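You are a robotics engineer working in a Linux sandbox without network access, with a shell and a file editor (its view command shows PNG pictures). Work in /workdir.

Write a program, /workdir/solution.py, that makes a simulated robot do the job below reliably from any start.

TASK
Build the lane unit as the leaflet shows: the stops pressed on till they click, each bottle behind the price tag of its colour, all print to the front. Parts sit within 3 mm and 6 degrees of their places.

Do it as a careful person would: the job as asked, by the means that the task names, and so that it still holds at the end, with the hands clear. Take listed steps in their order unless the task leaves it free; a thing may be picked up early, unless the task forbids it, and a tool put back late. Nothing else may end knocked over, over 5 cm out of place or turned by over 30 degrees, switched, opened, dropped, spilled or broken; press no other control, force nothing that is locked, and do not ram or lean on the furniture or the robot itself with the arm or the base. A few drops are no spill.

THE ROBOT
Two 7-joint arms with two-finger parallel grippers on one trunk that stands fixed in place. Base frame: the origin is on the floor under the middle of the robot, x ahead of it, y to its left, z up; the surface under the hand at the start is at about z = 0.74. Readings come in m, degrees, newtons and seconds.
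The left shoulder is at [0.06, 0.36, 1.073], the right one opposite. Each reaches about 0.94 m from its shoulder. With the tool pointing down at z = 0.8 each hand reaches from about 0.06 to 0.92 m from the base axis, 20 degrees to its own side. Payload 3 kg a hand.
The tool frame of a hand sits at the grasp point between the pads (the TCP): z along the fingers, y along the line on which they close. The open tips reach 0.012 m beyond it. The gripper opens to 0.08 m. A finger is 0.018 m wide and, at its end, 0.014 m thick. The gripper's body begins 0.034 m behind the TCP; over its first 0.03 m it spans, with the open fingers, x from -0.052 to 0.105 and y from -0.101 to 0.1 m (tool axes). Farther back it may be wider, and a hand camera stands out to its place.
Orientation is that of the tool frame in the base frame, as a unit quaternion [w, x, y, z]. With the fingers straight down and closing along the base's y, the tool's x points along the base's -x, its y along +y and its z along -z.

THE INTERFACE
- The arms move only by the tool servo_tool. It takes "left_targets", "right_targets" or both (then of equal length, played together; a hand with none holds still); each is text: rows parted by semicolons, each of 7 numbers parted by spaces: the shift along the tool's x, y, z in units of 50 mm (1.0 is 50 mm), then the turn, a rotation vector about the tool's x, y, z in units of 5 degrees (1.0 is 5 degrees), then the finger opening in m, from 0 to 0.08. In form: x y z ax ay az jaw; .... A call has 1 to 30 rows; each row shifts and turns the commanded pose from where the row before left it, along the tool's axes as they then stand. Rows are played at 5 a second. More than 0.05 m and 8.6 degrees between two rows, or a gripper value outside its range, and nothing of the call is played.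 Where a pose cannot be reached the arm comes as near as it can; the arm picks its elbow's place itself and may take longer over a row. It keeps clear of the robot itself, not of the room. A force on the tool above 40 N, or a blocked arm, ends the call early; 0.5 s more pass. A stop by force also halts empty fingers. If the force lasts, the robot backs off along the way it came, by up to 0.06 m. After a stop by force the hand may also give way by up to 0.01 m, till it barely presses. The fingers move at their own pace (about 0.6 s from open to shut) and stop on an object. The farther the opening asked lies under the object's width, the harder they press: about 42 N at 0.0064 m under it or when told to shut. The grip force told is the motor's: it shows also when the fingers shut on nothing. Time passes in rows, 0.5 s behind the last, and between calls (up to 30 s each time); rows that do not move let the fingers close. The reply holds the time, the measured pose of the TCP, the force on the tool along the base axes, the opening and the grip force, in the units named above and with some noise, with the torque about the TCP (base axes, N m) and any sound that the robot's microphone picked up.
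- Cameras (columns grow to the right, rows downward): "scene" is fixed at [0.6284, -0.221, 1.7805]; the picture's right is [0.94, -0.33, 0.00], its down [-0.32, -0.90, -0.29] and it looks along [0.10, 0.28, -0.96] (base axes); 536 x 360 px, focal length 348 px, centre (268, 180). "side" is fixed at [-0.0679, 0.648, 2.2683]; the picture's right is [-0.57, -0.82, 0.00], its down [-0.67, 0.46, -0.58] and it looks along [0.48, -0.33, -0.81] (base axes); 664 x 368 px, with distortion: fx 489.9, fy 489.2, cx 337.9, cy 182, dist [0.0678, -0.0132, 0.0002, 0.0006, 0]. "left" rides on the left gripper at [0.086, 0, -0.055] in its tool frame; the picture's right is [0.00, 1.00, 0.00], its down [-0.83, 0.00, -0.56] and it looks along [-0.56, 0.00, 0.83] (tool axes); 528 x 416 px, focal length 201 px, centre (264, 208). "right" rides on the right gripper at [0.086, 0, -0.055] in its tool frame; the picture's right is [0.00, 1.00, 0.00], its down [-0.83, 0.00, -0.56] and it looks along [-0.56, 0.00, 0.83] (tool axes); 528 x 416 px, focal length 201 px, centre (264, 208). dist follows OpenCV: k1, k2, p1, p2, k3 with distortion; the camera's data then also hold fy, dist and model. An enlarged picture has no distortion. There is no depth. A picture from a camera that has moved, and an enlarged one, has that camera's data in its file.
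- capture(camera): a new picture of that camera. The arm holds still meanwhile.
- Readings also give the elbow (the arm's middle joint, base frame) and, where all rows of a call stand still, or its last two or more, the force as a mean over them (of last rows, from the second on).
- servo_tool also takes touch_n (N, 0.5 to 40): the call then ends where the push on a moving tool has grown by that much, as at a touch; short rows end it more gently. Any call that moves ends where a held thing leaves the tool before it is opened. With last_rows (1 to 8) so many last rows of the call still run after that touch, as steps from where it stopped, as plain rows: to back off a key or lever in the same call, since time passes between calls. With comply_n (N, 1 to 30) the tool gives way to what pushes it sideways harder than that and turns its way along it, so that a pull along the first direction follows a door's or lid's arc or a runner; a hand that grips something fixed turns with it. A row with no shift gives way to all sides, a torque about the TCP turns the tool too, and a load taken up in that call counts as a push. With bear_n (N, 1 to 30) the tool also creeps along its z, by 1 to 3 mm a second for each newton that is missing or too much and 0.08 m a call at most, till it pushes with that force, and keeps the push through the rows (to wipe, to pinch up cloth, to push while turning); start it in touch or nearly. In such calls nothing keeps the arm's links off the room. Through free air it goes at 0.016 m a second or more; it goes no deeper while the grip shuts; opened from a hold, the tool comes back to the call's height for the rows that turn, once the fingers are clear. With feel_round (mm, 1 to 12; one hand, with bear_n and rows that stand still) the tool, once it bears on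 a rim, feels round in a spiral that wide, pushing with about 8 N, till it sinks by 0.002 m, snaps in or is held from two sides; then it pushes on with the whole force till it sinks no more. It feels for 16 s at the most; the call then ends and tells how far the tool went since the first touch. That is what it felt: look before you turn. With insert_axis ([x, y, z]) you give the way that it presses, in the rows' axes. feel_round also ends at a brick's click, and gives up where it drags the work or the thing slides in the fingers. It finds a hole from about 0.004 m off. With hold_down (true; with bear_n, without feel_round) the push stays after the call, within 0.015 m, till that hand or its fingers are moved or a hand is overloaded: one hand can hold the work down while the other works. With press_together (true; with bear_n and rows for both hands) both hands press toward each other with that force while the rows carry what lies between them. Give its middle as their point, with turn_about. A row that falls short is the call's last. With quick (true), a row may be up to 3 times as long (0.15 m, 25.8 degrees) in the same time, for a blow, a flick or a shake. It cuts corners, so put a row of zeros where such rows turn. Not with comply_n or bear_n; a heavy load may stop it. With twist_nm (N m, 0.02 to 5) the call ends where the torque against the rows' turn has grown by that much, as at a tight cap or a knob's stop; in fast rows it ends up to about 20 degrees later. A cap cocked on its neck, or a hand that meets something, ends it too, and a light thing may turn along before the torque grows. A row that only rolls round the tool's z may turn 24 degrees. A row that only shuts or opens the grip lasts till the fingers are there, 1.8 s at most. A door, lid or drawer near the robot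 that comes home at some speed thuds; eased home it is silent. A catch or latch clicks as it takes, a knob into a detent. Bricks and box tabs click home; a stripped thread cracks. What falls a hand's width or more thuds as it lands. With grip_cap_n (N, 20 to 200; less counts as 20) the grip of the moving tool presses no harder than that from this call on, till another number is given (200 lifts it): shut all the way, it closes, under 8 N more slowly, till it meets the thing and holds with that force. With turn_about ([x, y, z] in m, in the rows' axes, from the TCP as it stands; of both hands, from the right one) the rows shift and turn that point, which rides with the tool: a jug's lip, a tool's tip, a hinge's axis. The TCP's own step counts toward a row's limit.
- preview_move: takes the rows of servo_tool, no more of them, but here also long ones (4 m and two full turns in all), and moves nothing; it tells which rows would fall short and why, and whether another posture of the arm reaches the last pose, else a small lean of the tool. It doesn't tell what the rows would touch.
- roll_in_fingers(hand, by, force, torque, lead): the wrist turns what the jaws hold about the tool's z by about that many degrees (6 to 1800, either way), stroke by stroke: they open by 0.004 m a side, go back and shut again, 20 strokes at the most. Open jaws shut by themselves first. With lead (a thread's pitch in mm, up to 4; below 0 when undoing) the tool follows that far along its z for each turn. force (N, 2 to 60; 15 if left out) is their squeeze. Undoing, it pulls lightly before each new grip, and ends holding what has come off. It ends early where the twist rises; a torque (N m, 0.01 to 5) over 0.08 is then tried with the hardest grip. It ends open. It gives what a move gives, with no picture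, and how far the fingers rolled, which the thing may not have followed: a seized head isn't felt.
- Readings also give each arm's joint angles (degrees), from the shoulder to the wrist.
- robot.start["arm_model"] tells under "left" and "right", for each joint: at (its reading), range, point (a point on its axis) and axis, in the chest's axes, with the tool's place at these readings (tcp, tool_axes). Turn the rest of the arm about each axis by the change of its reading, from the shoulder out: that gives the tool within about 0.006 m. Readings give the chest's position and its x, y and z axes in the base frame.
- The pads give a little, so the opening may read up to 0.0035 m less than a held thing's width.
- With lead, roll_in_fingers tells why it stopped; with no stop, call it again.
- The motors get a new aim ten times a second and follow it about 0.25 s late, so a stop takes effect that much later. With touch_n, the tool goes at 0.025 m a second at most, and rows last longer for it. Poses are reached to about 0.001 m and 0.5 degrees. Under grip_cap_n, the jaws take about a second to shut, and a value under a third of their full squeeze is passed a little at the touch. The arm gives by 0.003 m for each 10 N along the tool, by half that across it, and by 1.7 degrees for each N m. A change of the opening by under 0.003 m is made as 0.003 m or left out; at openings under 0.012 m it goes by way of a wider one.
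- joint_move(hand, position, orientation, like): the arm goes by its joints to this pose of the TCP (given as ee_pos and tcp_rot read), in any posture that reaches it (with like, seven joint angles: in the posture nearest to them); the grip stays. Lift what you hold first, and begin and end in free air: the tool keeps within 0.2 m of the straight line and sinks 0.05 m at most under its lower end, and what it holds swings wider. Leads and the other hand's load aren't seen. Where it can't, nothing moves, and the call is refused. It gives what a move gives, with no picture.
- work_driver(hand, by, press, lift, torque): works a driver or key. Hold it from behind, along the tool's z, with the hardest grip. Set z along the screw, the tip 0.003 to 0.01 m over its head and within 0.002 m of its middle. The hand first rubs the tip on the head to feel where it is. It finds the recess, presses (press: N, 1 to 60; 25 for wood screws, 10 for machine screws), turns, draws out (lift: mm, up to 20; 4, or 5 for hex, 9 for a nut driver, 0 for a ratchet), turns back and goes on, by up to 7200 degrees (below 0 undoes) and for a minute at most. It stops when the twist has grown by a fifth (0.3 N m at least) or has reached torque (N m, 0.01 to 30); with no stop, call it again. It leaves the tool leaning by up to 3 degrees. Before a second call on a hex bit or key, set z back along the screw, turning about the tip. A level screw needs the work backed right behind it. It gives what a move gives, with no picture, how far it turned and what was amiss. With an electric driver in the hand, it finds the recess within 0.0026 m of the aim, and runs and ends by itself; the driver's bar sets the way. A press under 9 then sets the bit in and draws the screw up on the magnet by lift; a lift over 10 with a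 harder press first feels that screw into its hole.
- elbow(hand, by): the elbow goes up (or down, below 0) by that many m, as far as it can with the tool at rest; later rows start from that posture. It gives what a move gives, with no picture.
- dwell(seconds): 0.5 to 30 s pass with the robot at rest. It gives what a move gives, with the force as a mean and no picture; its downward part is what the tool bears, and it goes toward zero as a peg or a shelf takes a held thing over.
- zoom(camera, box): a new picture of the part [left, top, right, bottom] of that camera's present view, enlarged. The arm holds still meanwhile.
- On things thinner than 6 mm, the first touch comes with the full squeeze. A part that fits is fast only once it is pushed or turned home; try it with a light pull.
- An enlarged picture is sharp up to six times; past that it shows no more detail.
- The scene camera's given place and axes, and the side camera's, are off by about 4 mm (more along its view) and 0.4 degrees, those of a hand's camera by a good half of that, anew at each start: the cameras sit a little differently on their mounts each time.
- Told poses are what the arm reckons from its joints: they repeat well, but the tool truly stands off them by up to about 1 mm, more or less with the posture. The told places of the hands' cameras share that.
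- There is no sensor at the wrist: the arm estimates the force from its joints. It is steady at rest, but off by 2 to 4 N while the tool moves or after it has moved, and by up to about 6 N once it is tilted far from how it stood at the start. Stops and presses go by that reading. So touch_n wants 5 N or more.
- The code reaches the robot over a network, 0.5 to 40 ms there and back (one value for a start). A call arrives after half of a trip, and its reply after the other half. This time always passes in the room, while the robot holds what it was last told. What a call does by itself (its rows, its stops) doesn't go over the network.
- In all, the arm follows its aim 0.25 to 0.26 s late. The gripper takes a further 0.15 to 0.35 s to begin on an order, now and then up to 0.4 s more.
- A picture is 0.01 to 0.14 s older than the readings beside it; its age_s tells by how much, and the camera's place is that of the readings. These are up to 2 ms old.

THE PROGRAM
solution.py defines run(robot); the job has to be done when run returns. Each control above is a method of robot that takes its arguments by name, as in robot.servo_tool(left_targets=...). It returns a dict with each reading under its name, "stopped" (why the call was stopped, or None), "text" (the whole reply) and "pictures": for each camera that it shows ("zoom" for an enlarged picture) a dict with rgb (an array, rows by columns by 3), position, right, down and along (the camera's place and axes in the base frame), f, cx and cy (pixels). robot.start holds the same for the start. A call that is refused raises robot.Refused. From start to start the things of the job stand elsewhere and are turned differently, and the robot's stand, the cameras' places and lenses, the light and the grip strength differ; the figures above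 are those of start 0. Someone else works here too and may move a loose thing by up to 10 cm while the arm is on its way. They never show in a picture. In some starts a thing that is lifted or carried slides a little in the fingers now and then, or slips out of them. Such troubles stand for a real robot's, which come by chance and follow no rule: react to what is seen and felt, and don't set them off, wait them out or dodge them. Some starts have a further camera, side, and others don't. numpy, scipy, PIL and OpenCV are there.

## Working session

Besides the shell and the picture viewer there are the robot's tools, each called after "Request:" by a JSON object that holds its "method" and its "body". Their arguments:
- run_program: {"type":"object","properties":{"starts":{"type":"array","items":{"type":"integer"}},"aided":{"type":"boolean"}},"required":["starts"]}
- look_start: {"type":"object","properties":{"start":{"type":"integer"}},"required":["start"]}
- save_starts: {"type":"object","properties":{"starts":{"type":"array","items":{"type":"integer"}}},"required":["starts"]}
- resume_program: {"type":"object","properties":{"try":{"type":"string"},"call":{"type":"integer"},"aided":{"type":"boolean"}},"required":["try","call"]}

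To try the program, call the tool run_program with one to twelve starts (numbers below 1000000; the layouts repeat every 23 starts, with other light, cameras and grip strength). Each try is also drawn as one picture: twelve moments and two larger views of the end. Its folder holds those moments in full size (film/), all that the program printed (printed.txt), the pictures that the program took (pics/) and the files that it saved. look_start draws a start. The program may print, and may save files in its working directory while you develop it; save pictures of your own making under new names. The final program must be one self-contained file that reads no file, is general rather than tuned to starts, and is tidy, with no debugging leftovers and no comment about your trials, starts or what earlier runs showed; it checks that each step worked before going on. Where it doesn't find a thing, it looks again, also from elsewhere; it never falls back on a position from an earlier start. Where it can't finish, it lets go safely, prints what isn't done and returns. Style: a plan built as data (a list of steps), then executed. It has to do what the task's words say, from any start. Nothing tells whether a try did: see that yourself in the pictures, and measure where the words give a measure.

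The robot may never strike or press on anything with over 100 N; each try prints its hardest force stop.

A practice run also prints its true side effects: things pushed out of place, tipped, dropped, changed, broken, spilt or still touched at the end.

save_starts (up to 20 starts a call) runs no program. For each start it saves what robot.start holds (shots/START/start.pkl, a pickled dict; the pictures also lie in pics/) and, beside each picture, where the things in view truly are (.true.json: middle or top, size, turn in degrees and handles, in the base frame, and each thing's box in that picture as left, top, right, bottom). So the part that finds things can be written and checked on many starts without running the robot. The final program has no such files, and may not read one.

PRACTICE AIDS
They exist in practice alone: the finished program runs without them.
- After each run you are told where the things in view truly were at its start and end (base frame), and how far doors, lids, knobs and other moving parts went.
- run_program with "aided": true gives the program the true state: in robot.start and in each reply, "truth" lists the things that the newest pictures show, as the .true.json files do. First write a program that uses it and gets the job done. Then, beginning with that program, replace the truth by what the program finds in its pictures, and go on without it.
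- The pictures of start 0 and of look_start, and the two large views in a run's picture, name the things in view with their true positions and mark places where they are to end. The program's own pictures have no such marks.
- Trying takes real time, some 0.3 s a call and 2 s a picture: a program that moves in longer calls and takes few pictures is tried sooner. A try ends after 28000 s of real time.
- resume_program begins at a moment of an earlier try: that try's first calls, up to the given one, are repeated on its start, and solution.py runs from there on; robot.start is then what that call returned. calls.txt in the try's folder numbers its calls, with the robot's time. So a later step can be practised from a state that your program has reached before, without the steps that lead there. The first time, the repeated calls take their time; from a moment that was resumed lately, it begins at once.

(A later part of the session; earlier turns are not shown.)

```bash
cd /workdir && cut -c1-230 runs/009_start0/log.txt | sed -n '111,260p' | grep -v "^\[[0-9]*\]     [lr] t=[0-9.]* [0-9]*  (.*op [0-9.]* $" | head -70; tail -32 runs/009_start0/log.txt | head -14 | cut -c1-200; ls runs/009_start0
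```

```text
[85] ===== left divider 141s
[88] check divider/white sup 0.74 len 4.4 moved (-1.0 -0.6 0.1)(-0.0 -0.0 0.0)
[88] TAKE divider/white left 0 (0 0 38) w 4 lean0 r522 q1 -> lean0 r656 q14 final
[90]     l t=144.0 9 {'touch_n': 8} (664.1 347.1 785.0) F (-1.5 -0.7 0.3) op 24.0 
[98] register True sup 0.67 len 16.3 (767.1 98.8 739.6)(0.1 0.1 -0.4) ['(0.02 0.00 0.02 -0.17 -0.59 0.08)', '(-1.59 -1.64 -0.83 0.04 0.14 0.24)']
[98] in_hand True divider/white sup 0.60 len 5.4 slid (-5.1 -0.1 1.6)(0.4 0.2 0.5) on base (15.3 84.8 38.1)(-0.2 0.3 -0.2)
[108]     l t=160.4 5 {'touch_n': 6} (775.9 183.0 793.4) F (-1.1 -0.9 0.3) op 4.0 stopped in row 5 (left hand): the force on the tool changed by as much as was asked; the commanded pose now lies on the row's line, as far along as 
[108]   felt True part on base (13.7 84.3 14.0)(0.0 -0.4 -0.0) from (13.2 84.1 32.5)(0.2 0.2 -0.0)
[110] ===== middle left divider 170s
[113] check divider/white sup 0.76 len 4.4 moved (-0.9 -0.5 0.1)(-0.0 -0.0 -0.1)
[113] TAKE divider/white left 1 (0 0 38) w 4 lean0 r523 q-3 -> lean0 r674 q18 final
[115]     l t=170.2 9 {'touch_n': 8} (664.5 392.4 784.9) F (-0.9 -1.9 0.0) op 24.0 
[124] register True sup 0.73 len 15.8 (764.5 99.4 740.5)(0.1 0.1 -0.1) ['(-0.00 0.00 0.03 -0.13 0.06 0.02)', '(-0.74 0.15 -1.71 -0.10 0.03 0.01)']
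[124] in_hand True divider/white sup 0.78 len 5.6 slid (-0.9 0.0 1.0)(0.2 0.3 0.2) on base (15.2 26.0 39.0)(-0.2 0.2 -0.9)
[128] register True sup 0.74 len 15.3 (764.6 99.1 740.4)(0.1 0.0 -0.1) ['(-0.00 0.00 0.01 -0.09 0.02 0.00)', '(-0.42 0.11 -1.53 -0.05 0.02 0.01)']
[128] in_hand True divider/white sup 0.74 len 5.5 slid (0.0 -0.1 -0.1)(0.1 -0.1 0.1) on base (13.4 28.8 33.1)(0.2 -0.0 0.1)
[130]     l t=185.2 5 {'touch_n': 6} (777.5 127.0 793.7) F (-0.3 -1.1 -0.3) op 4.0 stopped in row 5 (left hand): the force on the tool changed by as much as was asked; the commanded pose now lies on the row's line, as far along as
[130]   felt True part on base (13.7 27.6 14.3)(-0.4 0.1 0.1) from (13.1 27.9 33.2)(0.1 -0.1 0.2)
[132] ===== middle right divider 195s
[135] check divider/white sup 0.92 len 4.4 moved (-0.4 -0.7 0.2)(0.0 -0.0 0.1)
[135] TAKE divider/white left 2 (12 0 38) w 4 lean10 r507 q6 -> lean10 r671 q23 final
[137]     l t=195.3 9 {'touch_n': 8} (677.1 301.8 785.3) F (-1.3 1.0 1.5) op 24.0 
[146] register True sup 0.69 len 14.4 (764.7 99.3 740.3)(0.1 0.0 -0.1) ['(-0.00 0.01 0.02 -0.02 0.00 0.10)', '(-0.11 -0.04 -1.99 -0.07 -0.01 -0.03)']
[146] in_hand True divider/white sup 0.82 len 6.2 slid (0.1 -0.0 0.8)(0.4 0.3 0.2) on base (12.7 -29.0 39.4)(-0.3 0.4 -0.3)
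[152]     l t=210.2 5 {'touch_n': 6} (790.0 71.2 793.4) F (-0.5 -1.9 3.4) op 4.0 
[152]   felt False part on base (13.4 -27.9 14.4)(-0.1 -0.1 -0.3) from (13.1 -27.9 33.0)(0.0 0.0 0.1)
[154] ===== right divider 222s
[157] check divider/white sup 0.92 len 4.4 moved (-0.2 -0.4 0.2)(-0.0 -0.0 -0.2)
[157] TAKE divider/white left 4 (12 0 43) w 4 lean20 r483 q-9 -> lean20 r669 q30 final
[159]     l t=221.8 10 {'touch_n': 8} (676.4 436.3 789.8) F (-2.4 -1.1 0.7) op 24.0 
[164]     l t=226.7 5  (676.3 436.7 835.2) F (-1.7 0.5 0.4) op 0.0 stopped in row 5 (left hand): the held thing left the tool; the commanded pose is now the measured one
[164] Traceback (most recent call last):
  File "solution.py", line 1326, in run
    try: _run(_Robot(robot))
         ~~~~^^^^^^^^^^^^^^^
  File "solution.py", line 1245, in run
    do_step(cell, step)
    ~~~~~~~^^^^^^^^^^^^
  File "solution.py", line 1323, in do_step
    log('=====',step.name,f'{_time.time()-_T0:.0f}s'); return _do(cell,step,*a)
                                                              ~~~^^^^^^^^^^^^^^
  File "solution.py", line 1233, in do_step
    cell.take(part, move)
    ~~~~~~~~~^^^^^^^^^^^^
  File "solution.py", line 1288, in f
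    r=o(self,*a,**k)
  File "solution.py", line 1134, in take
    arm.follow([shift(45 * up) @ arm.pose], 10)
    ~~~~~~~~~~^^^^^^^^^^^^^^^^^^^^^^^^^^^^^^^^^
  File "solution.py", line 763, in follow
    raise Trouble(f"the {self.name} arm was stopped: {stopped}")
<run_path>.Trouble: the left arm was stopped: stopped in row 5 (left hand): the held thing left the tool; the commanded pose is now the measured one

[164] END 233s
[157] check divider/white sup 0.92 len 4.4 moved (-0.2 -0.4 0.2)(-0.0 -0.0 -0.2)
[157] TAKE divider/white left 4 (12 0 43) w 4 lean20 r483 q-9 -> lean20 r669 q30 final
[158]     l t=219.3 3  (676.9 437.8 835.2) F (-0.6 -0.3 0.7) op 24.0 
[159]     l t=221.8 10 {'touch_n': 8} (676.4 436.3 789.8) F (-2.4 -1.1 0.7) op 24.0 
[160]     l t=222.5 1  (676.7 437.4 790.1) F (-2.3 -1.2 0.8) op 24.0 
[161]     l t=223.2 1  (676.3 437.2 790.2) F (-2.6 -0.2 -0.1) op 24.0 
[162]     l t=223.9 1  (676.6 437.1 790.3) F (-1.3 0.3 -0.1) op 24.0 
[163]     l t=225.0 1  (676.5 437.0 789.8) F (-0.7 -0.1 0.2) op 4.0 
[164]     l t=226.7 5  (676.3 436.7 835.2) F (-1.7 0.5 0.4) op 0.0 stopped in row 5 (left hand): the held thing left the tool; the commanded pose is now the measured one
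[164] Traceback (most recent call last):
  File "solution.py", line 1326, in run
    try: _run(_Robot(robot))
         ~~~~^^^^^^^^^^^^^^^
  File "solution.py", line 1245, in run
calls.txt
film
film.png
log.txt
o012_survey.jpg
o015_check.jpg
o030_hand.jpg
o042_check.jpg
o053_hand.jpg
o063_check.jpg
o074_hand.jpg
o088_check.jpg
o098_hand.jpg
o113_check.jpg
o124_hand.jpg
o128_hand.jpg
o135_check.jpg
o146_hand.jpg
o157_check.jpg
pics
printed.txt
s012_find.pkl
s015_check.pkl
s030_reg.pkl
s042_check.pkl
s053_reg.pkl
s063_check.pkl
s074_reg.pkl
s088_check.pkl
s098_reg.pkl
s113_check.pkl
s124_reg.pkl
s128_reg.pkl
s135_check.pkl
s146_reg.pkl
s157_check.pkl
solution.py
```

```bash
cd /workdir && ls && wc -l src/*.py && cat src/a_geom.py src/b_parts.py
```

```text
dev
pics
runs
shots
solution.py
src
start0
  152 src/a_geom.py
  134 src/b_parts.py
  228 src/c_vision.py
  167 src/d_scene.py
  137 src/e_arm.py
  202 src/f_plan.py
  183 src/g_cell.py
   44 src/h_steps.py
 1247 total
from dataclasses import dataclass
from functools import lru_cache
from itertools import product

import cv2
import numpy as np
from scipy.spatial.transform import Rotation

# Lengths are in mm and angles in degrees; poses are 4 x 4 matrices in the robot's base frame.
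X, Y, Z = np.eye(3)


# ---------------------------------------------------------------- poses

def unit(v):
    return v / np.maximum(np.linalg.norm(v, axis=-1, keepdims=True), 1e-12)


def shift(*offset):
    T = np.eye(4)
    T[:3, 3] = np.ravel(offset)
    return T


def turn(axis, degrees=1.0):
    T = np.eye(4)
    T[:3, :3] = Rotation.from_rotvec(np.asarray(axis, float) * degrees, degrees=True).as_matrix()
    return T


def turn_about(point, rotvec):
    return shift(point) @ turn(rotvec) @ shift(-np.asarray(point, float))


def inv(T):
    return np.linalg.inv(T)


def apply(T, points):
    return np.asarray(points, float) @ T[:3, :3].T + T[:3, 3]


def rotvec(T):
    return Rotation.from_matrix(T[:3, :3]).as_rotvec(degrees=True)


def angle(A, B):
    return np.linalg.norm(rotvec(inv(A) @ B))


def distance(A, B):
    return np.linalg.norm(A[:3, 3] - B[:3, 3])


def between(A, B, part):
    return shift(part * (B[:3, 3] - A[:3, 3])) @ A @ turn(rotvec(inv(A) @ B), part)


def yaw_of(T):
    return np.degrees(np.arctan2(T[1, 0], T[0, 0]))


# ---------------------------------------------------------------- shapes

class Solid:
    """A convex outline drawn out along one axis, with its edges rounded."""

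    def __init__(self, outline, low, high, axis=2, radius=0.0, smooth=False):
        a, b, c = np.roll(np.eye(3), -axis - 1, axis=0)
        ring = np.array([u * a + v * b for u, v in outline])
        along = unit(np.roll(ring, -1, axis=0) - ring)
        sides = np.cross(along, c)
        if np.sum(sides * (ring - ring.mean(0))) < 0:
            sides = -sides
        self.corners = np.vstack([ring + low * c, ring + high * c])
        self.normals = np.vstack([sides, -c, c])
        self.offsets = (self.corners @ self.normals.T).max(0)
        self.edges = []
        for i, (p, q) in enumerate(zip(ring, np.roll(ring, -1, axis=0))):
            self.edges += [(p + low * c, q + low * c, sides[i], -c, radius),
                           (p + high * c, q + high * c, sides[i], c, radius),
                           (p + low * c, p + high * c, sides[i], sides[i - 1], 0.0 if smooth else radius)]


def box(x0, x1, y0, y1, z0, z1, radius=0.0):
    return Solid([(x0, y0), (x1, y0), (x1, y1), (x0, y1)], z0, z1, 2, radius)


class Shape:
    """Solids that move as one, with points spread along their free edges and along printed borders.

    A border is given by its ends, the normal of its face and the direction in which the body's colour ends.
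    """

    def __init__(self, solids, borders=(), spacing=3.0):
        self.solids = solids
        self.normals = np.vstack([s.normals for s in solids])
        self.offsets = np.concatenate([s.offsets for s in solids])
        self.first = np.cumsum([0] + [len(s.offsets) for s in solids[:-1]])
        self.corners = np.vstack([s.corners for s in solids])
        self.low, self.high = self.corners.min(0), self.corners.max(0)
        self.middle = (self.low + self.high) / 2
        self.extent = np.linalg.norm(self.high - self.middle)
        lines = [(*edge, k, False) for k, solid in enumerate(solids) for edge in solid.edges]
        rows = []
        for p, q, na, nb, radius, owner, printed in lines + [(*border, 0.0, 0, True) for border in borders]:
            length = np.linalg.norm(q - p)
            count = max(1, round(length / spacing))
            for t in (np.arange(count) + 0.5) / count:
                rows.append([*(p + t * (q - p)), *(q - p) / length, *na, *nb, radius, length / count, owner, printed])
        rows = np.array(rows)
        self.wire = rows[:, :3]
        gaps = self.gaps(self.wire)
        gaps[np.arange(len(rows)), rows[:, 14].astype(int)] = np.inf
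        rows = rows[(gaps.min(1) > 0.3) | (rows[:, 15] > 0)]
        self.points, self.tangents, self.face_a, self.face_b = np.split(rows[:, :12], 4, axis=1)
        self.radius, self.span = rows[:, 12], rows[:, 13]
        self.owner, self.printed = rows[:, 14].astype(int), rows[:, 15] > 0

    def gaps(self, points):
        """How far each point lies outside each solid (below 0: inside)."""
        return np.maximum.reduceat(points @ self.normals.T - self.offsets, self.first, axis=1)

    def hides(self, eye, points, grow=0.0):
        """Which solids the sight lines from the eye to the points pass through."""
        start = self.normals @ eye - self.offsets - grow
        rate = (points - eye) @ self.normals.T
        rate[np.abs(rate) < 1e-9] = 1e-9
        t = -start / rate
        enter = np.maximum.reduceat(np.where(rate < 0, t, 0.0), self.first, axis=1)
        leave = np.minimum.reduceat(np.where(rate > 0, t, 1.0), self.first, axis=1)
        return np.maximum(enter, 0.0) < np.minimum(leave, 1.0)

    def nearest(self, points, limit):
        """The least gap between the shape and any of the points, if it is under the limit."""
        points = points[np.all((points > self.low - limit) & (points < self.high + limit), axis=1)]
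        return min(limit, self.gaps(points).min()) if len(points) else limit

    def contour(self, eye):
        """The visible silhouettes and borders: indices, points and outward normals."""
        a, b, radius = self.face_a, self.face_b, self.radius[:, None]
        core = self.points - radius * (a + b) / (1 + np.sum(a * b, axis=1, keepdims=True))
        sight = unit(core - eye)
        slant_a, slant_b = np.sum(a * sight, axis=1), np.sum(b * sight, axis=1)
        index = np.flatnonzero(np.where(self.printed, slant_a < -0.25, slant_a * slant_b < 0))
        normals = unit(np.cross(self.tangents[index], sight[index]))
        normals *= np.sign(np.sum(normals * (a * ~self.printed[:, None] + b)[index], axis=1, keepdims=True))
        points = core[index] + radius[index] * normals
        hidden = self.hides(eye, points + 0.3 * a[index] * self.printed[index, None])
        hidden[np.arange(len(index)), self.owner[index]] = False
        free = ~hidden.any(axis=1)
        return index[free], points[free], normals[free]


# ---------------------------------------------------------------- the kit
# Each part has its origin in the middle of its foot; x points to its back, y to its left.

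FLOOR = 14.0
RACK_FLOOR = 6.0
LANES = {"left": 56.0, "middle": 0.0, "right": -56.0}
SLOTS = {"left": 84.0, "middle left": 28.0, "middle right": -28.0, "right": -84.0}


def pocket(x, y, depth, width, top):
    x0, x1, y0, y1 = x - depth / 2, x + depth / 2, y - width / 2, y + width / 2
    return [box(x0 - 3, x0, y0 - 3, y1 + 3, FLOOR, top, 0.55), box(x1, x1 + 3, y0 - 3, y1 + 3, FLOOR, top, 0.55),
            box(x0, x1, y0 - 3, y0, FLOOR, top, 0.55), box(x0, x1, y1, y1 + 3, FLOOR, top, 0.55)]


def base_shape():
    solids = [box(-79, 79, -105, 105, 0, FLOOR, 0.9), *pocket(-41, 0, 5, 181, 24), *pocket(67.5, 0, 5, 181, 30)]
    for y in LANES.values():
        solids += [*pocket(-67, y, 8, 45, 22), box(5.6, 15.6, y - 5, y + 5, FLOOR, 22.5, 1.7)]
    for y, side in product(SLOTS.values(), (-4, 4)):
        solids.append(box(-35.5, 62, y + side - 1.5, y + side + 1.5, FLOOR, 24, 0.55))
    return Shape(solids, spacing=5)


def label_borders(front, low, high):
    """The borders of a label that runs along these points of a front face, from right to left."""
    pieces = [(p, q, unit(np.cross(Z, q - p))) for p, q in zip(front, front[1:])]
    borders = [(p + z * Z, q + z * Z, face, inward) for p, q, face in pieces for z, inward in ((low, Z), (high, -Z))]
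    for end, inner, face in (pieces[0], (pieces[-1][1], pieces[-1][0], pieces[-1][2])):
        borders.append((end + low * Z, end + high * Z, face, unit(inner - end)))
    return borders


def bottle_shape():
    turns = (np.arange(24) + 0.5) * np.pi / 12
    ring = np.stack([np.cos(turns), np.sin(turns)], axis=1)
    oval = ring / np.sum(np.abs(ring) ** 3, axis=1, keepdims=True) ** (1 / 3) * [13.25, 19]
    body, cap = Solid(oval, 0, 82, radius=2.5, smooth=True), Solid(0.985 * oval, 82, 102, radius=2.5, smooth=True)
    front = [np.array([-13.25 * (1 - abs(y / 19) ** 3) ** (1 / 3), y, 0]) for y in np.linspace(-15, 15, 7)]
    neck = [(p, q, side, Z) for p, q, side, _, _ in body.edges[1::3]]
    return Shape([body, cap], label_borders(front, 22, 73.5) + neck)


@dataclass(eq=False)
class Kind:
    shape: Shape
    contrast: tuple          # how it differs from its surroundings in lightness, red and blue
    rests: tuple = ()        # turns from upright in which it may also lie on the table
    grips: tuple = ()        # closing axis, width there, grip points
    rack: float = 0.0        # height of the holder in which it comes
    rim: float = 0.0         # height of the walls that it passes on the way into its place
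    play: tuple = (3, 0.15, 3, 0.3, 4, 0.3)      # how far it may be off between the pads, in the tool's axes
    label: tuple = ()        # half width, bottom and top of the print on its front


BASE = Kind(base_shape(), (1, 0, 3))
LEAFLET = Kind(Shape([Solid([(0, 0), (0, 4), (268, 159), (268, 155)], -220, 220, axis=1)], spacing=8), (1, 0, 2))
STOP = Kind(Shape([box(-15, -11, -17, 17, 0, 60, 0.6), box(-11, 15, -15, 15, 0, 19, 1.0)]), (-1, 0, 0),
            rests=(turn(Y, -90),), rim=8.5, play=(3, 0.3, 3, 1, 4, 3),
            grips=((Y, 34, [(-13, 0, 54), (-13, 0, 57)]), (Y, 30, [(6, 0, 13), (10, 0, 15)])))
DIVIDER = Kind(Shape([Solid([(0, -48), (0, 48), (48, 48), (48, -14), (22, -48)], -2, 2, axis=1, radius=0.5)]),
               (1, 0, 2), rack=16, rim=16, grips=((Y, 4, [(x, 0, z) for x in (0, 12, 24, 36) for z in (38, 43)]),))
TAG = Kind(Shape([box(-3.5, 3.5, -22, 22, 0, 34, 1.0)], label_borders(np.outer([-20, 20], Y) - 3.5 * X, 9, 30.5)),
           (0, 0, 0), rack=14, rim=8, play=(3, 0.2, 3, 0.5, 4, 1), label=(15, 12, 26),
           grips=((X, 7, [(0, 0, 26), (0, 0, 29), (0, 0, 32)]), (Y, 44, [(0, 0, 24), (0, 0, 28)])))
FENCE = Kind(Shape([box(-2, 2, -90, 90, 0, 36, 0.5)]), (1, -2, 2), rack=18, rim=10,
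             grips=((X, 4, [(0, 0, 28), (0, 0, 31), (0, 0, 34), (0, -78, 27), (0, 78, 27)]),))
BOARD = Kind(Shape([box(-2, 2, -90, 90, 0, 150, 0.5)], spacing=5), (0, -1, 0), rack=30, rim=16,
             label=(70, 112, 130),
             grips=((X, 4, [(0, y, 136) for y in (0, 20, -20, 40, -40, 60, -60, 78, -78)]),))
BOTTLE = Kind(bottle_shape(), (0, 0, 0), rim=60, play=(3, 0.5, 3, 2, 4, 6), label=(10, 28, 66),
              grips=((Y, 38, [(0, 0, 90)]), (X, 26, [(0, 0, 90)])))

# Bounds on log lightness, log red/green and log blue/green, each against the table top.
COLOURS = {
    "table": ((-0.7, 0.6), (-0.1, 0.1), (-0.2, 0.07)),
    "slate": ((-1.0, 0.45), (-0.24, 0.02), (0.15, 0.8)),
    "black": ((-9.0, -0.5), (-0.4, 0.1), (0.02, 0.8)),
    "white": ((-0.2, 9.0), (-0.15, 0.08), (0.06, 0.35)),
    "pale blue": ((-0.7, 9.0), (-0.55, -0.15), (0.08, 0.7)),
    "teal": ((-9.0, 0.3), (-9.0, -0.45), (-0.15, 9.0)),
    "green": ((-9.0, 0.5), (-9.0, -0.28), (-9.0, -0.28)),
    "yellow": ((-3.0, 9.0), (-0.08, 0.38), (-9.0, -0.48)),
    "orange": ((-3.0, 9.0), (0.36, 9.0), (-9.0, -0.3)),
}


@dataclass(eq=False)
class Thing:
    kind: Kind
    colour: str
    pose: np.ndarray = None      # None while it is not known where it is
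    seat: np.ndarray = None      # its pose on the base, once it is built in
    sunk: float = 0.0            # how much of its foot a rack hides
    faced: bool = False          # whether its front has been told from its back

    @property
    def shape(self):
        return self.kind.shape

    @property
    def middle(self):
        return apply(self.pose, self.shape.middle)


# ---------------------------------------------------------------- the hand, in the tool frame

@lru_cache(maxsize=None)
def hand_shape(opening):
    solids = [Solid([(-34, -18), (-34, 18), (-60, 22), (-60, -22)], -101, 101, axis=1),
              Solid([(-60, -22), (-60, 22), (-90, 32), (-110, 32), (-110, -32), (-90, -32)], -101, 101, axis=1),
              box(-52, -22, -22, 22, -86, -42), box(76, 108, -15, 15, -82, -47),
              Solid([(-100, 22), (-80, 22), (-62, 80), (-82, 90)], -10, 10, axis=1),
              Solid([(48 * np.cos(a), 48 * np.sin(a)) for a in np.arange(8) * np.pi / 4], -270, -110)]
    for side in (-1, 1):
        for outline, half in (([(0, 12), (14, 12), (15, -6), (0, -6)], 9),
                              ([(0, -6), (15, -6), (26, -24), (26, -34), (0, -34)], 10.5)):
            solids.append(Solid([(side * (opening / 2 + y), z) for y, z in outline], -half, half, axis=0))
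    return Shape(solids, spacing=4)


def finger_lines(opening):
    """Points on the edges of pads and palm, with their directions and the side that is lighter."""
    lines = [(np.array([17, -40, -35.04]), np.array([17, 40, -35.04]), 0 * Z, 16)]
    for side, (start, end, light) in product((-1, 1), (
            ((8.96, 9.49, -4), (8.96, 9.49, 8), Y), ((7.5, 3, 11.02), (7.5, 8.5, 11.02), Z),
            ((-8.75, 1.5, -5.23), (-8.75, 6.5, -5.23), -Z), ((-7, 8.02, -5.8), (7, 8.05, -5.8), Y))):
        mirror = np.array([1, side, 1])
        lines.append(((start + opening / 2 * Y) * mirror, (end + opening / 2 * Y) * mirror, light * mirror, 8))
    rows = [[*point, *unit(end - start), *light]
            for start, end, light, count in lines for point in np.linspace(start, end, count)]
    return np.split(np.array(rows), 3, axis=1)
```

```bash
cd /workdir && cat src/c_vision.py src/d_scene.py
```

```text
# ---------------------------------------------------------------- pictures

def camera_pose(data):
    T = shift(1000 * np.asarray(data["position"]))
    T[:3, :3] = Rotation.from_matrix(np.array([data[axis] for axis in ("right", "down", "along")]).T).as_matrix()
    return T


def tones(rgb):
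    log = np.log(np.maximum(rgb, 0) + 4)
    return np.stack([log.mean(-1), log[..., 0] - log[..., 1], log[..., 2] - log[..., 1]], axis=-1)


class Picture:
    def __init__(self, data, pose, hands=(), table_tone=None):
        self.rgb = cv2.GaussianBlur(data["rgb"].astype(np.float32), (0, 0), 0.7)
        self.size = np.array(self.rgb.shape[1::-1])
        self.f, self.centre = data["f"], np.array([data["cx"], data["cy"]])
        self.pose, self.hands, self.table_tone = pose, list(hands), table_tone
        self.masks = {}

    @property
    def eye(self):
        return self.pose[:3, 3]

    def pixels(self, points):
        local = (points - self.eye) @ self.pose[:3, :3]
        return local[..., :2] / np.maximum(local[..., 2:], 1.0) * self.f + self.centre

    def grain(self, points):
        """The size of a pixel at these points."""
        return np.maximum((points - self.eye) @ self.pose[:3, 2], 1.0) / self.f

    def at_height(self, pixels, z):
        ray = np.insert((pixels - self.centre) / self.f, 2, 1.0, axis=-1) @ self.pose[:3, :3].T
        return self.eye + ray * (z - self.eye[2]) / np.minimum(ray[..., 2:], -1e-3)

    def sample(self, image, points):
        uv = (self.pixels(points) - 0.5).astype(np.float32).reshape(len(points), -1, 2)
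        values = cv2.remap(image, uv, None, cv2.INTER_LINEAR, borderMode=cv2.BORDER_REPLICATE)
        return values.reshape(points.shape[:-1] + image.shape[2:])

    def shows(self, points, others=()):
        """Which points lie in the picture with neither a hand nor one of the other things before them."""
        uv = self.pixels(points)
        seen = np.all((uv > 3) & (uv < self.size - 3), axis=1)
        blinds = [(shape, pose, 1.5) for shape, pose in self.hands] + [(t.shape, t.pose, 0.0) for t in others]
        for shape, pose, grow in blinds:
            back = inv(pose)
            eye, local = apply(back, self.eye), apply(back, points)
            ray = unit(local - eye)
            near = seen & (np.linalg.norm(np.cross(ray, shape.middle - eye), axis=1) < shape.extent + 2)
            if near.any():
                hidden = shape.hides(eye, local[near], grow)
                seen[near] = ~hidden[:, shape.gaps(eye[None])[0] > 10].any(axis=1)
        return seen

    def mask(self, colour):
        """How well each pixel has this colour, from 0 to 1."""
        if colour not in self.masks:
            tone = tones(self.rgb) - self.table_tone
            low, high = np.array(COLOURS[colour]).T
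            inside = np.minimum((tone - low) / (0.06 + 0.5 * np.abs(low)), (high - tone) / (0.06 + 0.3 * np.abs(high)))
            self.masks[colour] = np.clip(0.5 + inside.min(axis=-1), 0, 1).astype(np.float32)
        return self.masks[colour]

    def blobs(self, thing, others):
        """Middles of the patches of a thing's colour that neither a hand nor another thing accounts for."""
        mask = (self.mask(thing.colour) > 0.5).astype(np.uint8)
        for shape, pose in self.hands + [(t.shape, t.pose) for t in others]:
            for solid in shape.solids:
                corners = apply(pose, solid.corners)
                if np.min((corners - self.eye) @ self.pose[:3, 2]) > 10:
                    hull = cv2.convexHull(self.pixels(corners).astype(np.int32))
                    cv2.polylines(cv2.fillConvexPoly(mask, hull, 0), [hull], True, 0, 4)
        mask = cv2.morphologyEx(mask, cv2.MORPH_OPEN, np.ones((2, 2), np.uint8))
        _, _, stats, middles = cv2.connectedComponentsWithStats(cv2.dilate(mask, np.ones((3, 3), np.uint8)))
        return middles[1:], stats[1:, cv2.CC_STAT_AREA]


def outline(picture, thing, pose, others=(), outer=False):
    """A thing's visible contour: points, normals, directions and the length that each point stands for."""
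    shape, eye = thing.shape, apply(inv(pose), picture.eye)
    index, points, normals = shape.contour(eye)
    keep = picture.shows(apply(pose, points), others) & (points[:, 2] > thing.sunk - 1)
    if outer:
        beyond = points + 1.5 * normals
        keep &= shape.printed[index] | ~shape.hides(eye, 2 * beyond - eye).any(axis=1)
        if thing.kind is BOTTLE:
            keep &= shape.owner[index] == 0
    R = pose[:3, :3].T
    return apply(pose, points[keep]), normals[keep] @ R, shape.tangents[index[keep]] @ R, shape.span[index[keep]]


def likeness(pictures, thing, pose, others=(), shifts=np.zeros((1, 3)), margin=0.0):
    """For each shift of the pose, the length of contour with the thing's colour only inside; and the whole length."""
    matched, length = np.zeros(len(shifts)), 0.0
    for picture in pictures:
        points, normals, _, spans = outline(picture, thing, pose, others, outer=True)
        if len(points):
            step = np.maximum(1.2 * picture.grain(points), max(margin, 1.0))[:, None] * normals
            mask, points = picture.mask(thing.colour), points + shifts[:, None]
            matched += (picture.sample(mask, points - step) - picture.sample(mask, points + step)) @ spans
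            length += spans.sum()
    return matched, length


def search(pictures, thing, poses, shifts, others=(), margin=0.0):
    """Each pose at its best shift, with its evidence; the best first."""
    trials = []
    for pose in poses:
        matched, length = likeness(pictures, thing, pose, others, shifts, margin)
        trials.append((matched.max() - 0.15 * length, shift(shifts[matched.argmax()]) @ pose))
    return sorted(trials, key=lambda trial: -trial[0])


def grid(reach, step, a=X, b=Y):
    line = np.arange(-reach, reach + step / 2, step)
    return np.array([u * a + v * b for u, v in product(line, line)])


def edge_offsets(picture, points, normals, tangents, reach, strength, image):
    """How far along each normal the clearest edge lies, and how clear it is."""
    step = 0.5 * picture.grain(points)
    count = int(np.clip(reach / np.median(step), 3, 60))
    ticks = np.arange(-count - 2, count + 3)
    along = np.array([-2, 0, 2])[:, None] * (step[:, None] * tangents)[:, None, None]
    across = ticks[:, None, None] * (step[:, None] * normals)[:, None, None]
    profile = picture.sample(image, points[:, None, None] + across + along).mean(axis=2)
    slope, trust = strength(profile[:, :-2], profile[:, 2:])
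    before, here, after = slope[:, :-2], slope[:, 1:-1], slope[:, 2:]
    peaks = np.where((here >= before) & (here > after) & (here > 0), (slope * trust)[:, 1:-1], 0.0)
    pick = np.arange(len(points)), np.argmax(peaks * np.exp(-2 * (ticks[2:-2] / count) ** 2), axis=1)
    fine = 0.5 * (before - after)[pick] / np.minimum((before - 2 * here + after)[pick], -1e-6)
    return (ticks[2:-2][pick[1]] + np.clip(fine, -1, 1)) * step, peaks[pick]


def thing_edges(picture, thing, others, reach, rough):
    """Contour points, their normals, the offsets of the edges seen there, how clear those are, and lengths."""
    points, normals, tangents, spans = outline(picture, thing, thing.pose, others, outer=rough)
    if not len(points):
        return points, normals, spans, spans, spans

    def strength(inner, outer):
        fall = inner - outer
        if rough:
            return 6 * fall[..., 3], 1.0
        expected = ((tones(inner[..., :3]) - tones(outer[..., :3])) @ thing.kind.contrast > 0) | (fall[..., 3] > 0.1)
        return np.linalg.norm(fall[..., :3], axis=-1) / 8, np.where(expected, 1.0, 0.2)

    image = np.dstack([picture.rgb, picture.mask(thing.colour)])
    offsets, clear = edge_offsets(picture, points, normals, tangents, reach, strength, image)
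    return points, normals, offsets, np.clip(clear - 0.2, 0, 1), spans


def support(pictures, thing, others):
    """How much of a thing's contour the pictures bear out, by colour and edges; and how much of it is in view."""
    matched, length = likeness(pictures, thing, thing.pose, others)
    matched = matched[0]
    for picture in pictures:
        points, _, offsets, clear, spans = thing_edges(picture, thing, others, 1.5, False)
        matched += np.sum(spans * clear * np.exp(-(offsets / (0.4 + 0.6 * picture.grain(points))) ** 2))
        length += spans.sum()
    return matched / 2, length / 2


class Freedom:
    """Lets the pose of a thing or picture move about a hinge frame, by about so many mm and degrees."""

    def __init__(self, item, hinge, sigma):
        self.item, self.hinge, self.sigma = item, hinge, np.array(sigma, float)
        self.start, self.change = item.pose, np.zeros(6)

    def rates(self, points, normals):
        normals = normals @ self.hinge[:3, :3]
        return np.hstack([normals, np.radians(np.cross(apply(inv(self.hinge), points), normals))])

    def move(self, change):
        self.change = change
        self.item.pose = self.hinge @ shift(change[:3]) @ turn(change[3:]) @ inv(self.hinge) @ self.start


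def adjust(freedoms, rates, offsets, weights, scale):
    """One robust least-squares step of all freedoms."""
    prior = np.concatenate([f.sigma for f in freedoms]) ** -2.0
    now = np.concatenate([f.change for f in freedoms])
    step = np.zeros(len(now))
    for widen in (3, 2, 1.5, 1, 1):
        weighted = rates.T * (weights / (1 + ((offsets - rates @ step) / (scale * widen)) ** 2) ** 2)
        step = np.linalg.solve(weighted @ rates + np.diag(prior), weighted @ offsets - prior * now)
    for freedom, change in zip(freedoms, (now + step).reshape(-1, 6)):
        freedom.move(change)


def fit(freedoms, pictures, scene, reaches=(2.0, 1.2, 0.8), rough=False):
    """Moves things and cameras till the things' contours lie on the edges in the pictures."""
    things = [f.item for f in freedoms if isinstance(f.item, Thing)]
    for reach in reaches:
        rows = []
        for thing, picture in product(things, pictures):
            others = [t for t in scene if t is not thing]
            points, normals, offsets, clear, spans = thing_edges(picture, thing, others, reach, rough)
            weights = clear * spans / 6 / (0.15 + 0.4 * picture.grain(points)) ** 2
            rates = [f.rates(points, normals) * (int(f.item is thing) - int(f.item is picture)) for f in freedoms]
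            rows.append(np.column_stack([*rates, offsets, weights, reach / 2 + 0.4 * picture.grain(points)]))
        rows = np.vstack(rows)
        adjust(freedoms, rows[:, :-3], *rows[:, -3:].T)


def calibrate(picture, opening):
    """Corrects a hand camera's pose in its tool frame by the fingers that it sees."""
    points, tangents, light = finger_lines(opening)
    signed = light.any(axis=1)
    freedom = Freedom(picture, picture.pose, (1.5, 1.5, 3.0, 0.25, 0.25, 0.25))

    def strength(inner, outer):
        rise = (outer - inner).mean(axis=-1)
        return np.where(signed[:, None], rise, np.abs(rise)), 1.0

    for reach in (6, 4, 3, 2, 1, 0.6, 0.5):
        normals = unit(np.cross(tangents, points - picture.eye))
        normals *= np.where(np.sum(normals * light, axis=1) < 0, -1, 1)[:, None]
        offsets, clear = edge_offsets(picture, points, normals, tangents, reach, strength, picture.rgb)
        weights = np.clip(clear / 4 - 0.3, 0, 1) / max(0.12, reach / 6) ** 2
        adjust([freedom], -freedom.rates(points, normals), offsets, weights, reach / 2)
    return np.mean((np.abs(offsets) < 0.2) & (weights > 0))


# ---------------------------------------------------------------- what stands where

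class Scene:
    """The things on the table, as the pictures have shown them."""

    def __init__(self, table):
        self.table = table
        self.base, self.leaflet = Thing(BASE, "slate"), Thing(LEAFLET, "white")
        self.parts = [Thing(BOARD, "teal"), Thing(FENCE, "pale blue"),
                      *(Thing(kind, colour) for kind in (BOTTLE, TAG) for colour in ("orange", "yellow", "green")),
                      *(Thing(STOP, "black") for _ in LANES), *(Thing(DIVIDER, "white") for _ in SLOTS)]
        self.racks = {}
        self.top = np.zeros((0, 2), np.float32)

    def known(self, *but):
        for part in self.parts:
            if part.seat is not None and part not in but and self.base.pose is not None:
                part.pose = self.base.pose @ part.seat
        return [t for t in (self.base, self.leaflet, *self.parts) if t.pose is not None and t not in but]

    def obstacles(self, *but):
        return [(t.shape, t.pose) for t in self.known(*but)] + list(self.racks.values())

    def note_rack(self, part):
        """Keeps the holder that a part stands in as an obstacle."""
        (x, y, _), top = part.shape.high, part.sunk
        shape = Shape([box(-x - 5, x + 5, -y - 5, y + 5, 0, top), box(-x - 14, x + 14, -y - 22, y + 22, -RACK_FLOOR, 0)])
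        self.racks[part] = (shape, part.pose)

    def find_top(self, picture):
        """Adds what a picture shows of the table top to its outline."""
        spots = grid(900, 10) + [300, 0, self.table]
        bare = picture.shows(spots) & (picture.sample(picture.mask("table"), spots) > 0.5)
        side = round(np.sqrt(len(spots)))
        bare = cv2.morphologyEx(bare.reshape(side, side).astype(np.uint8), cv2.MORPH_OPEN, np.ones((3, 3), np.uint8))
        patches = cv2.connectedComponents(bare)[1].ravel()
        if patches.any():
            largest = spots[patches == 1 + np.bincount(patches)[1:].argmax(), :2].astype(np.float32)
            self.top = cv2.convexHull(np.vstack([self.top, largest]))[:, 0]

    def margin(self, where):
        """How far a place lies from the edge of the table."""
        return cv2.pointPolygonTest(self.top, (float(where[0]), float(where[1])), True) if len(self.top) else 0.0

    def find_leaflet(self, pictures):
        behind = self.base.pose[:3, 3] + 230 * X
        poses = [shift(behind + y * Y) @ turn(Z, yaw) for y, yaw in product((-200, 0, 200), range(-36, 37, 4))]
        self.leaflet.pose = None
        score, pose = search(pictures, self.leaflet, poses, grid(144, 12), self.known(), 9)[0]
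        if score > 100:
            self.leaflet.pose = pose
            fit([self.sliding(self.leaflet)], pictures, self.known(), (12, 8, 5), rough=True)
        return score

    def on_table(self, thing, rest, yaw, where):
        pose = turn(Z, yaw) @ rest
        lift = self.table - apply(pose, thing.shape.corners)[:, 2].min() + (RACK_FLOOR if thing.sunk else 0)
        return shift(*(where - apply(pose, thing.shape.middle))[:2], lift) @ pose

    def sliding(self, thing, slack=10.0):
        return Freedom(thing, shift(thing.middle), (slack, slack, 0.3, 0.05, 0.05, slack))

    def refine(self, thing, pictures):
        """Fits a resting thing to the pictures and gives its support there."""
        others = self.known(thing)
        fit([self.sliding(thing)], pictures, others, (6, 4, 2.5), rough=True)
        fit([self.sliding(thing, 3)], pictures, others)
        return support(pictures, thing, others)

    def seeds(self, thing, pictures):
        """Places on the table where a patch of the right colour and size is unaccounted for."""
        sides = np.sort(thing.shape.high - thing.shape.low)
        found = []
        for picture in pictures:
            for pixel, area in zip(*picture.blobs(thing, self.known(thing))):
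                where = picture.at_height(pixel, self.table + min(thing.shape.middle[2], 75))
                area = area * picture.grain(where) ** 2
                sized = 0.4 * min(sides[0], 26) * sides[1] < area < 4 * sides[1] * sides[2]
                if sized and self.margin(where) > 0:
                    found.append((area, where))
        return [where for _, where in sorted(found, key=lambda item: -item[0])[:6]]

    def find(self, thing, pictures, seeds=None):
        """Looks for a thing in the pictures, standing or lying and turned any way."""
        kind, others = thing.kind, self.known(thing)
        reach = 12 + kind.shape.extent / 4
        step = max(2.5, reach / 8)
        stances = [(np.eye(4), max(kind.rack - RACK_FLOOR, 0))] + [(rest, 0) for rest in kind.rests]
        trials = []
        for where, (rest, thing.sunk) in product(self.seeds(thing, pictures) if seeds is None else seeds, stances):
            poses = [self.on_table(thing, rest, yaw, where) for yaw in range(-90, 270, 10)]
            trials += [(*trial, thing.sunk)
                       for trial in search(pictures, thing, poses, grid(reach, step), others, 0.5 * step)]
        tried, best = [], (0.0, 0.0, None, 0)
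        for _, pose, sunk in sorted(trials, key=lambda trial: -trial[0]):
            if len(tried) < 6 and all(angle(pose, other) > 25 or distance(pose, other) > 15 for other in tried):
                tried.append(pose)
                thing.pose, thing.sunk = pose, sunk
                matched, length = self.refine(thing, pictures)
                if matched - 0.35 * length > best[0] and length > 2.5 * kind.shape.extent:
                    best = (matched - 0.35 * length, matched / length, thing.pose, sunk)
        _, share, thing.pose, thing.sunk = best
        thing.faced = not kind.label
        if thing.pose is not None:
            self.face(thing, pictures)
            if thing.sunk:
                self.note_rack(thing)
        return share

    def check(self, thing, pictures):
        """Makes sure that a loose thing in view is where it was, or finds where it is now."""
        before = thing.pose
        matched, length = self.refine(thing, pictures)
        if length < 2 * thing.shape.extent:
            thing.pose = before
        elif matched < 0.45 * length:
            self.find(thing, pictures)
        else:
            self.face(thing, pictures)

    def register(self, pictures):
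        """Fits the base to the pictures, and the further cameras to the first; gives these freedoms."""
        freedoms = [Freedom(self.base, shift(self.base.middle), (10, 10, 0.7, 0.1, 0.1, 5))]
        for picture, slack in zip(pictures, (0.1, 1.0)):
            freedoms.append(Freedom(picture, picture.tool, (slack, slack, slack, 0.2, 0.2, 0.2)))
        others = self.known(self.base)
        fit(freedoms, pictures, others, (6, 4, 2.5), rough=True)
        fit(freedoms, pictures, others, (1.5, 1.0))
        matched, length = support(pictures, self.base, others)
        return freedoms if matched > 0.5 * length else None

    def in_hand(self, thing, pictures, freedoms):
        """Fits a held part, which may have slid between the pads; tells whether it was seen."""
        tool, expected, others = pictures[0].tool, thing.pose, self.known(thing)
        pivots = [tool @ turn(Y, pivot) @ inv(tool) @ expected for pivot in range(-30, 31, 5)]
        slid = search(pictures, thing, pivots, grid(16, 2, tool[:3, 0], tool[:3, 2]), others)
        best = (0.0, None)
        for pose, bonus in ((expected, 0.05), (slid[0][1], 0.0), (slid[1][1], 0.0)):
            thing.pose = pose
            fit([Freedom(thing, tool, thing.kind.play)], pictures, others, (4, 2.5), rough=True)
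            fit([Freedom(thing, tool, thing.kind.play)], pictures, others)
            matched, length = support(pictures, thing, others)
            best = max(best, (matched - (0.35 - bonus) * length, thing.pose), key=lambda item: item[0])
        thing.pose = expected if best[1] is None else best[1]
        if best[1] is not None:
            fit([*freedoms, Freedom(thing, tool, thing.kind.play)], pictures, self.known(), (1.0, 0.7, 0.6))
        return best[1] is not None

    def face(self, thing, pictures):
        """Tells a thing's printed front from its plain back, if one of them is seen well enough."""
        if thing.faced:
            return
        half, low, high = thing.kind.label
        patch = np.array([(thing.shape.low[0], y, z) for y, z in
                          product(np.linspace(-half, half, 12), np.linspace(low, high, 8))])
        best = (0.2, None)
        for picture, pose in product(pictures, (thing.pose, thing.pose @ turn(Z, 180))):
            points = apply(pose, patch)
            seen = picture.shows(points, self.known(thing))
            view = unit(thing.middle - picture.eye) @ pose[:3, 0] * seen.mean()
            if view > best[0]:
                printed = picture.sample(picture.mask(thing.colour), points[seen]).mean() < 0.8
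                best = (view, pose if printed else pose @ turn(Z, 180))
        if best[1] is not None:
            thing.pose, thing.faced = best[1], True
```

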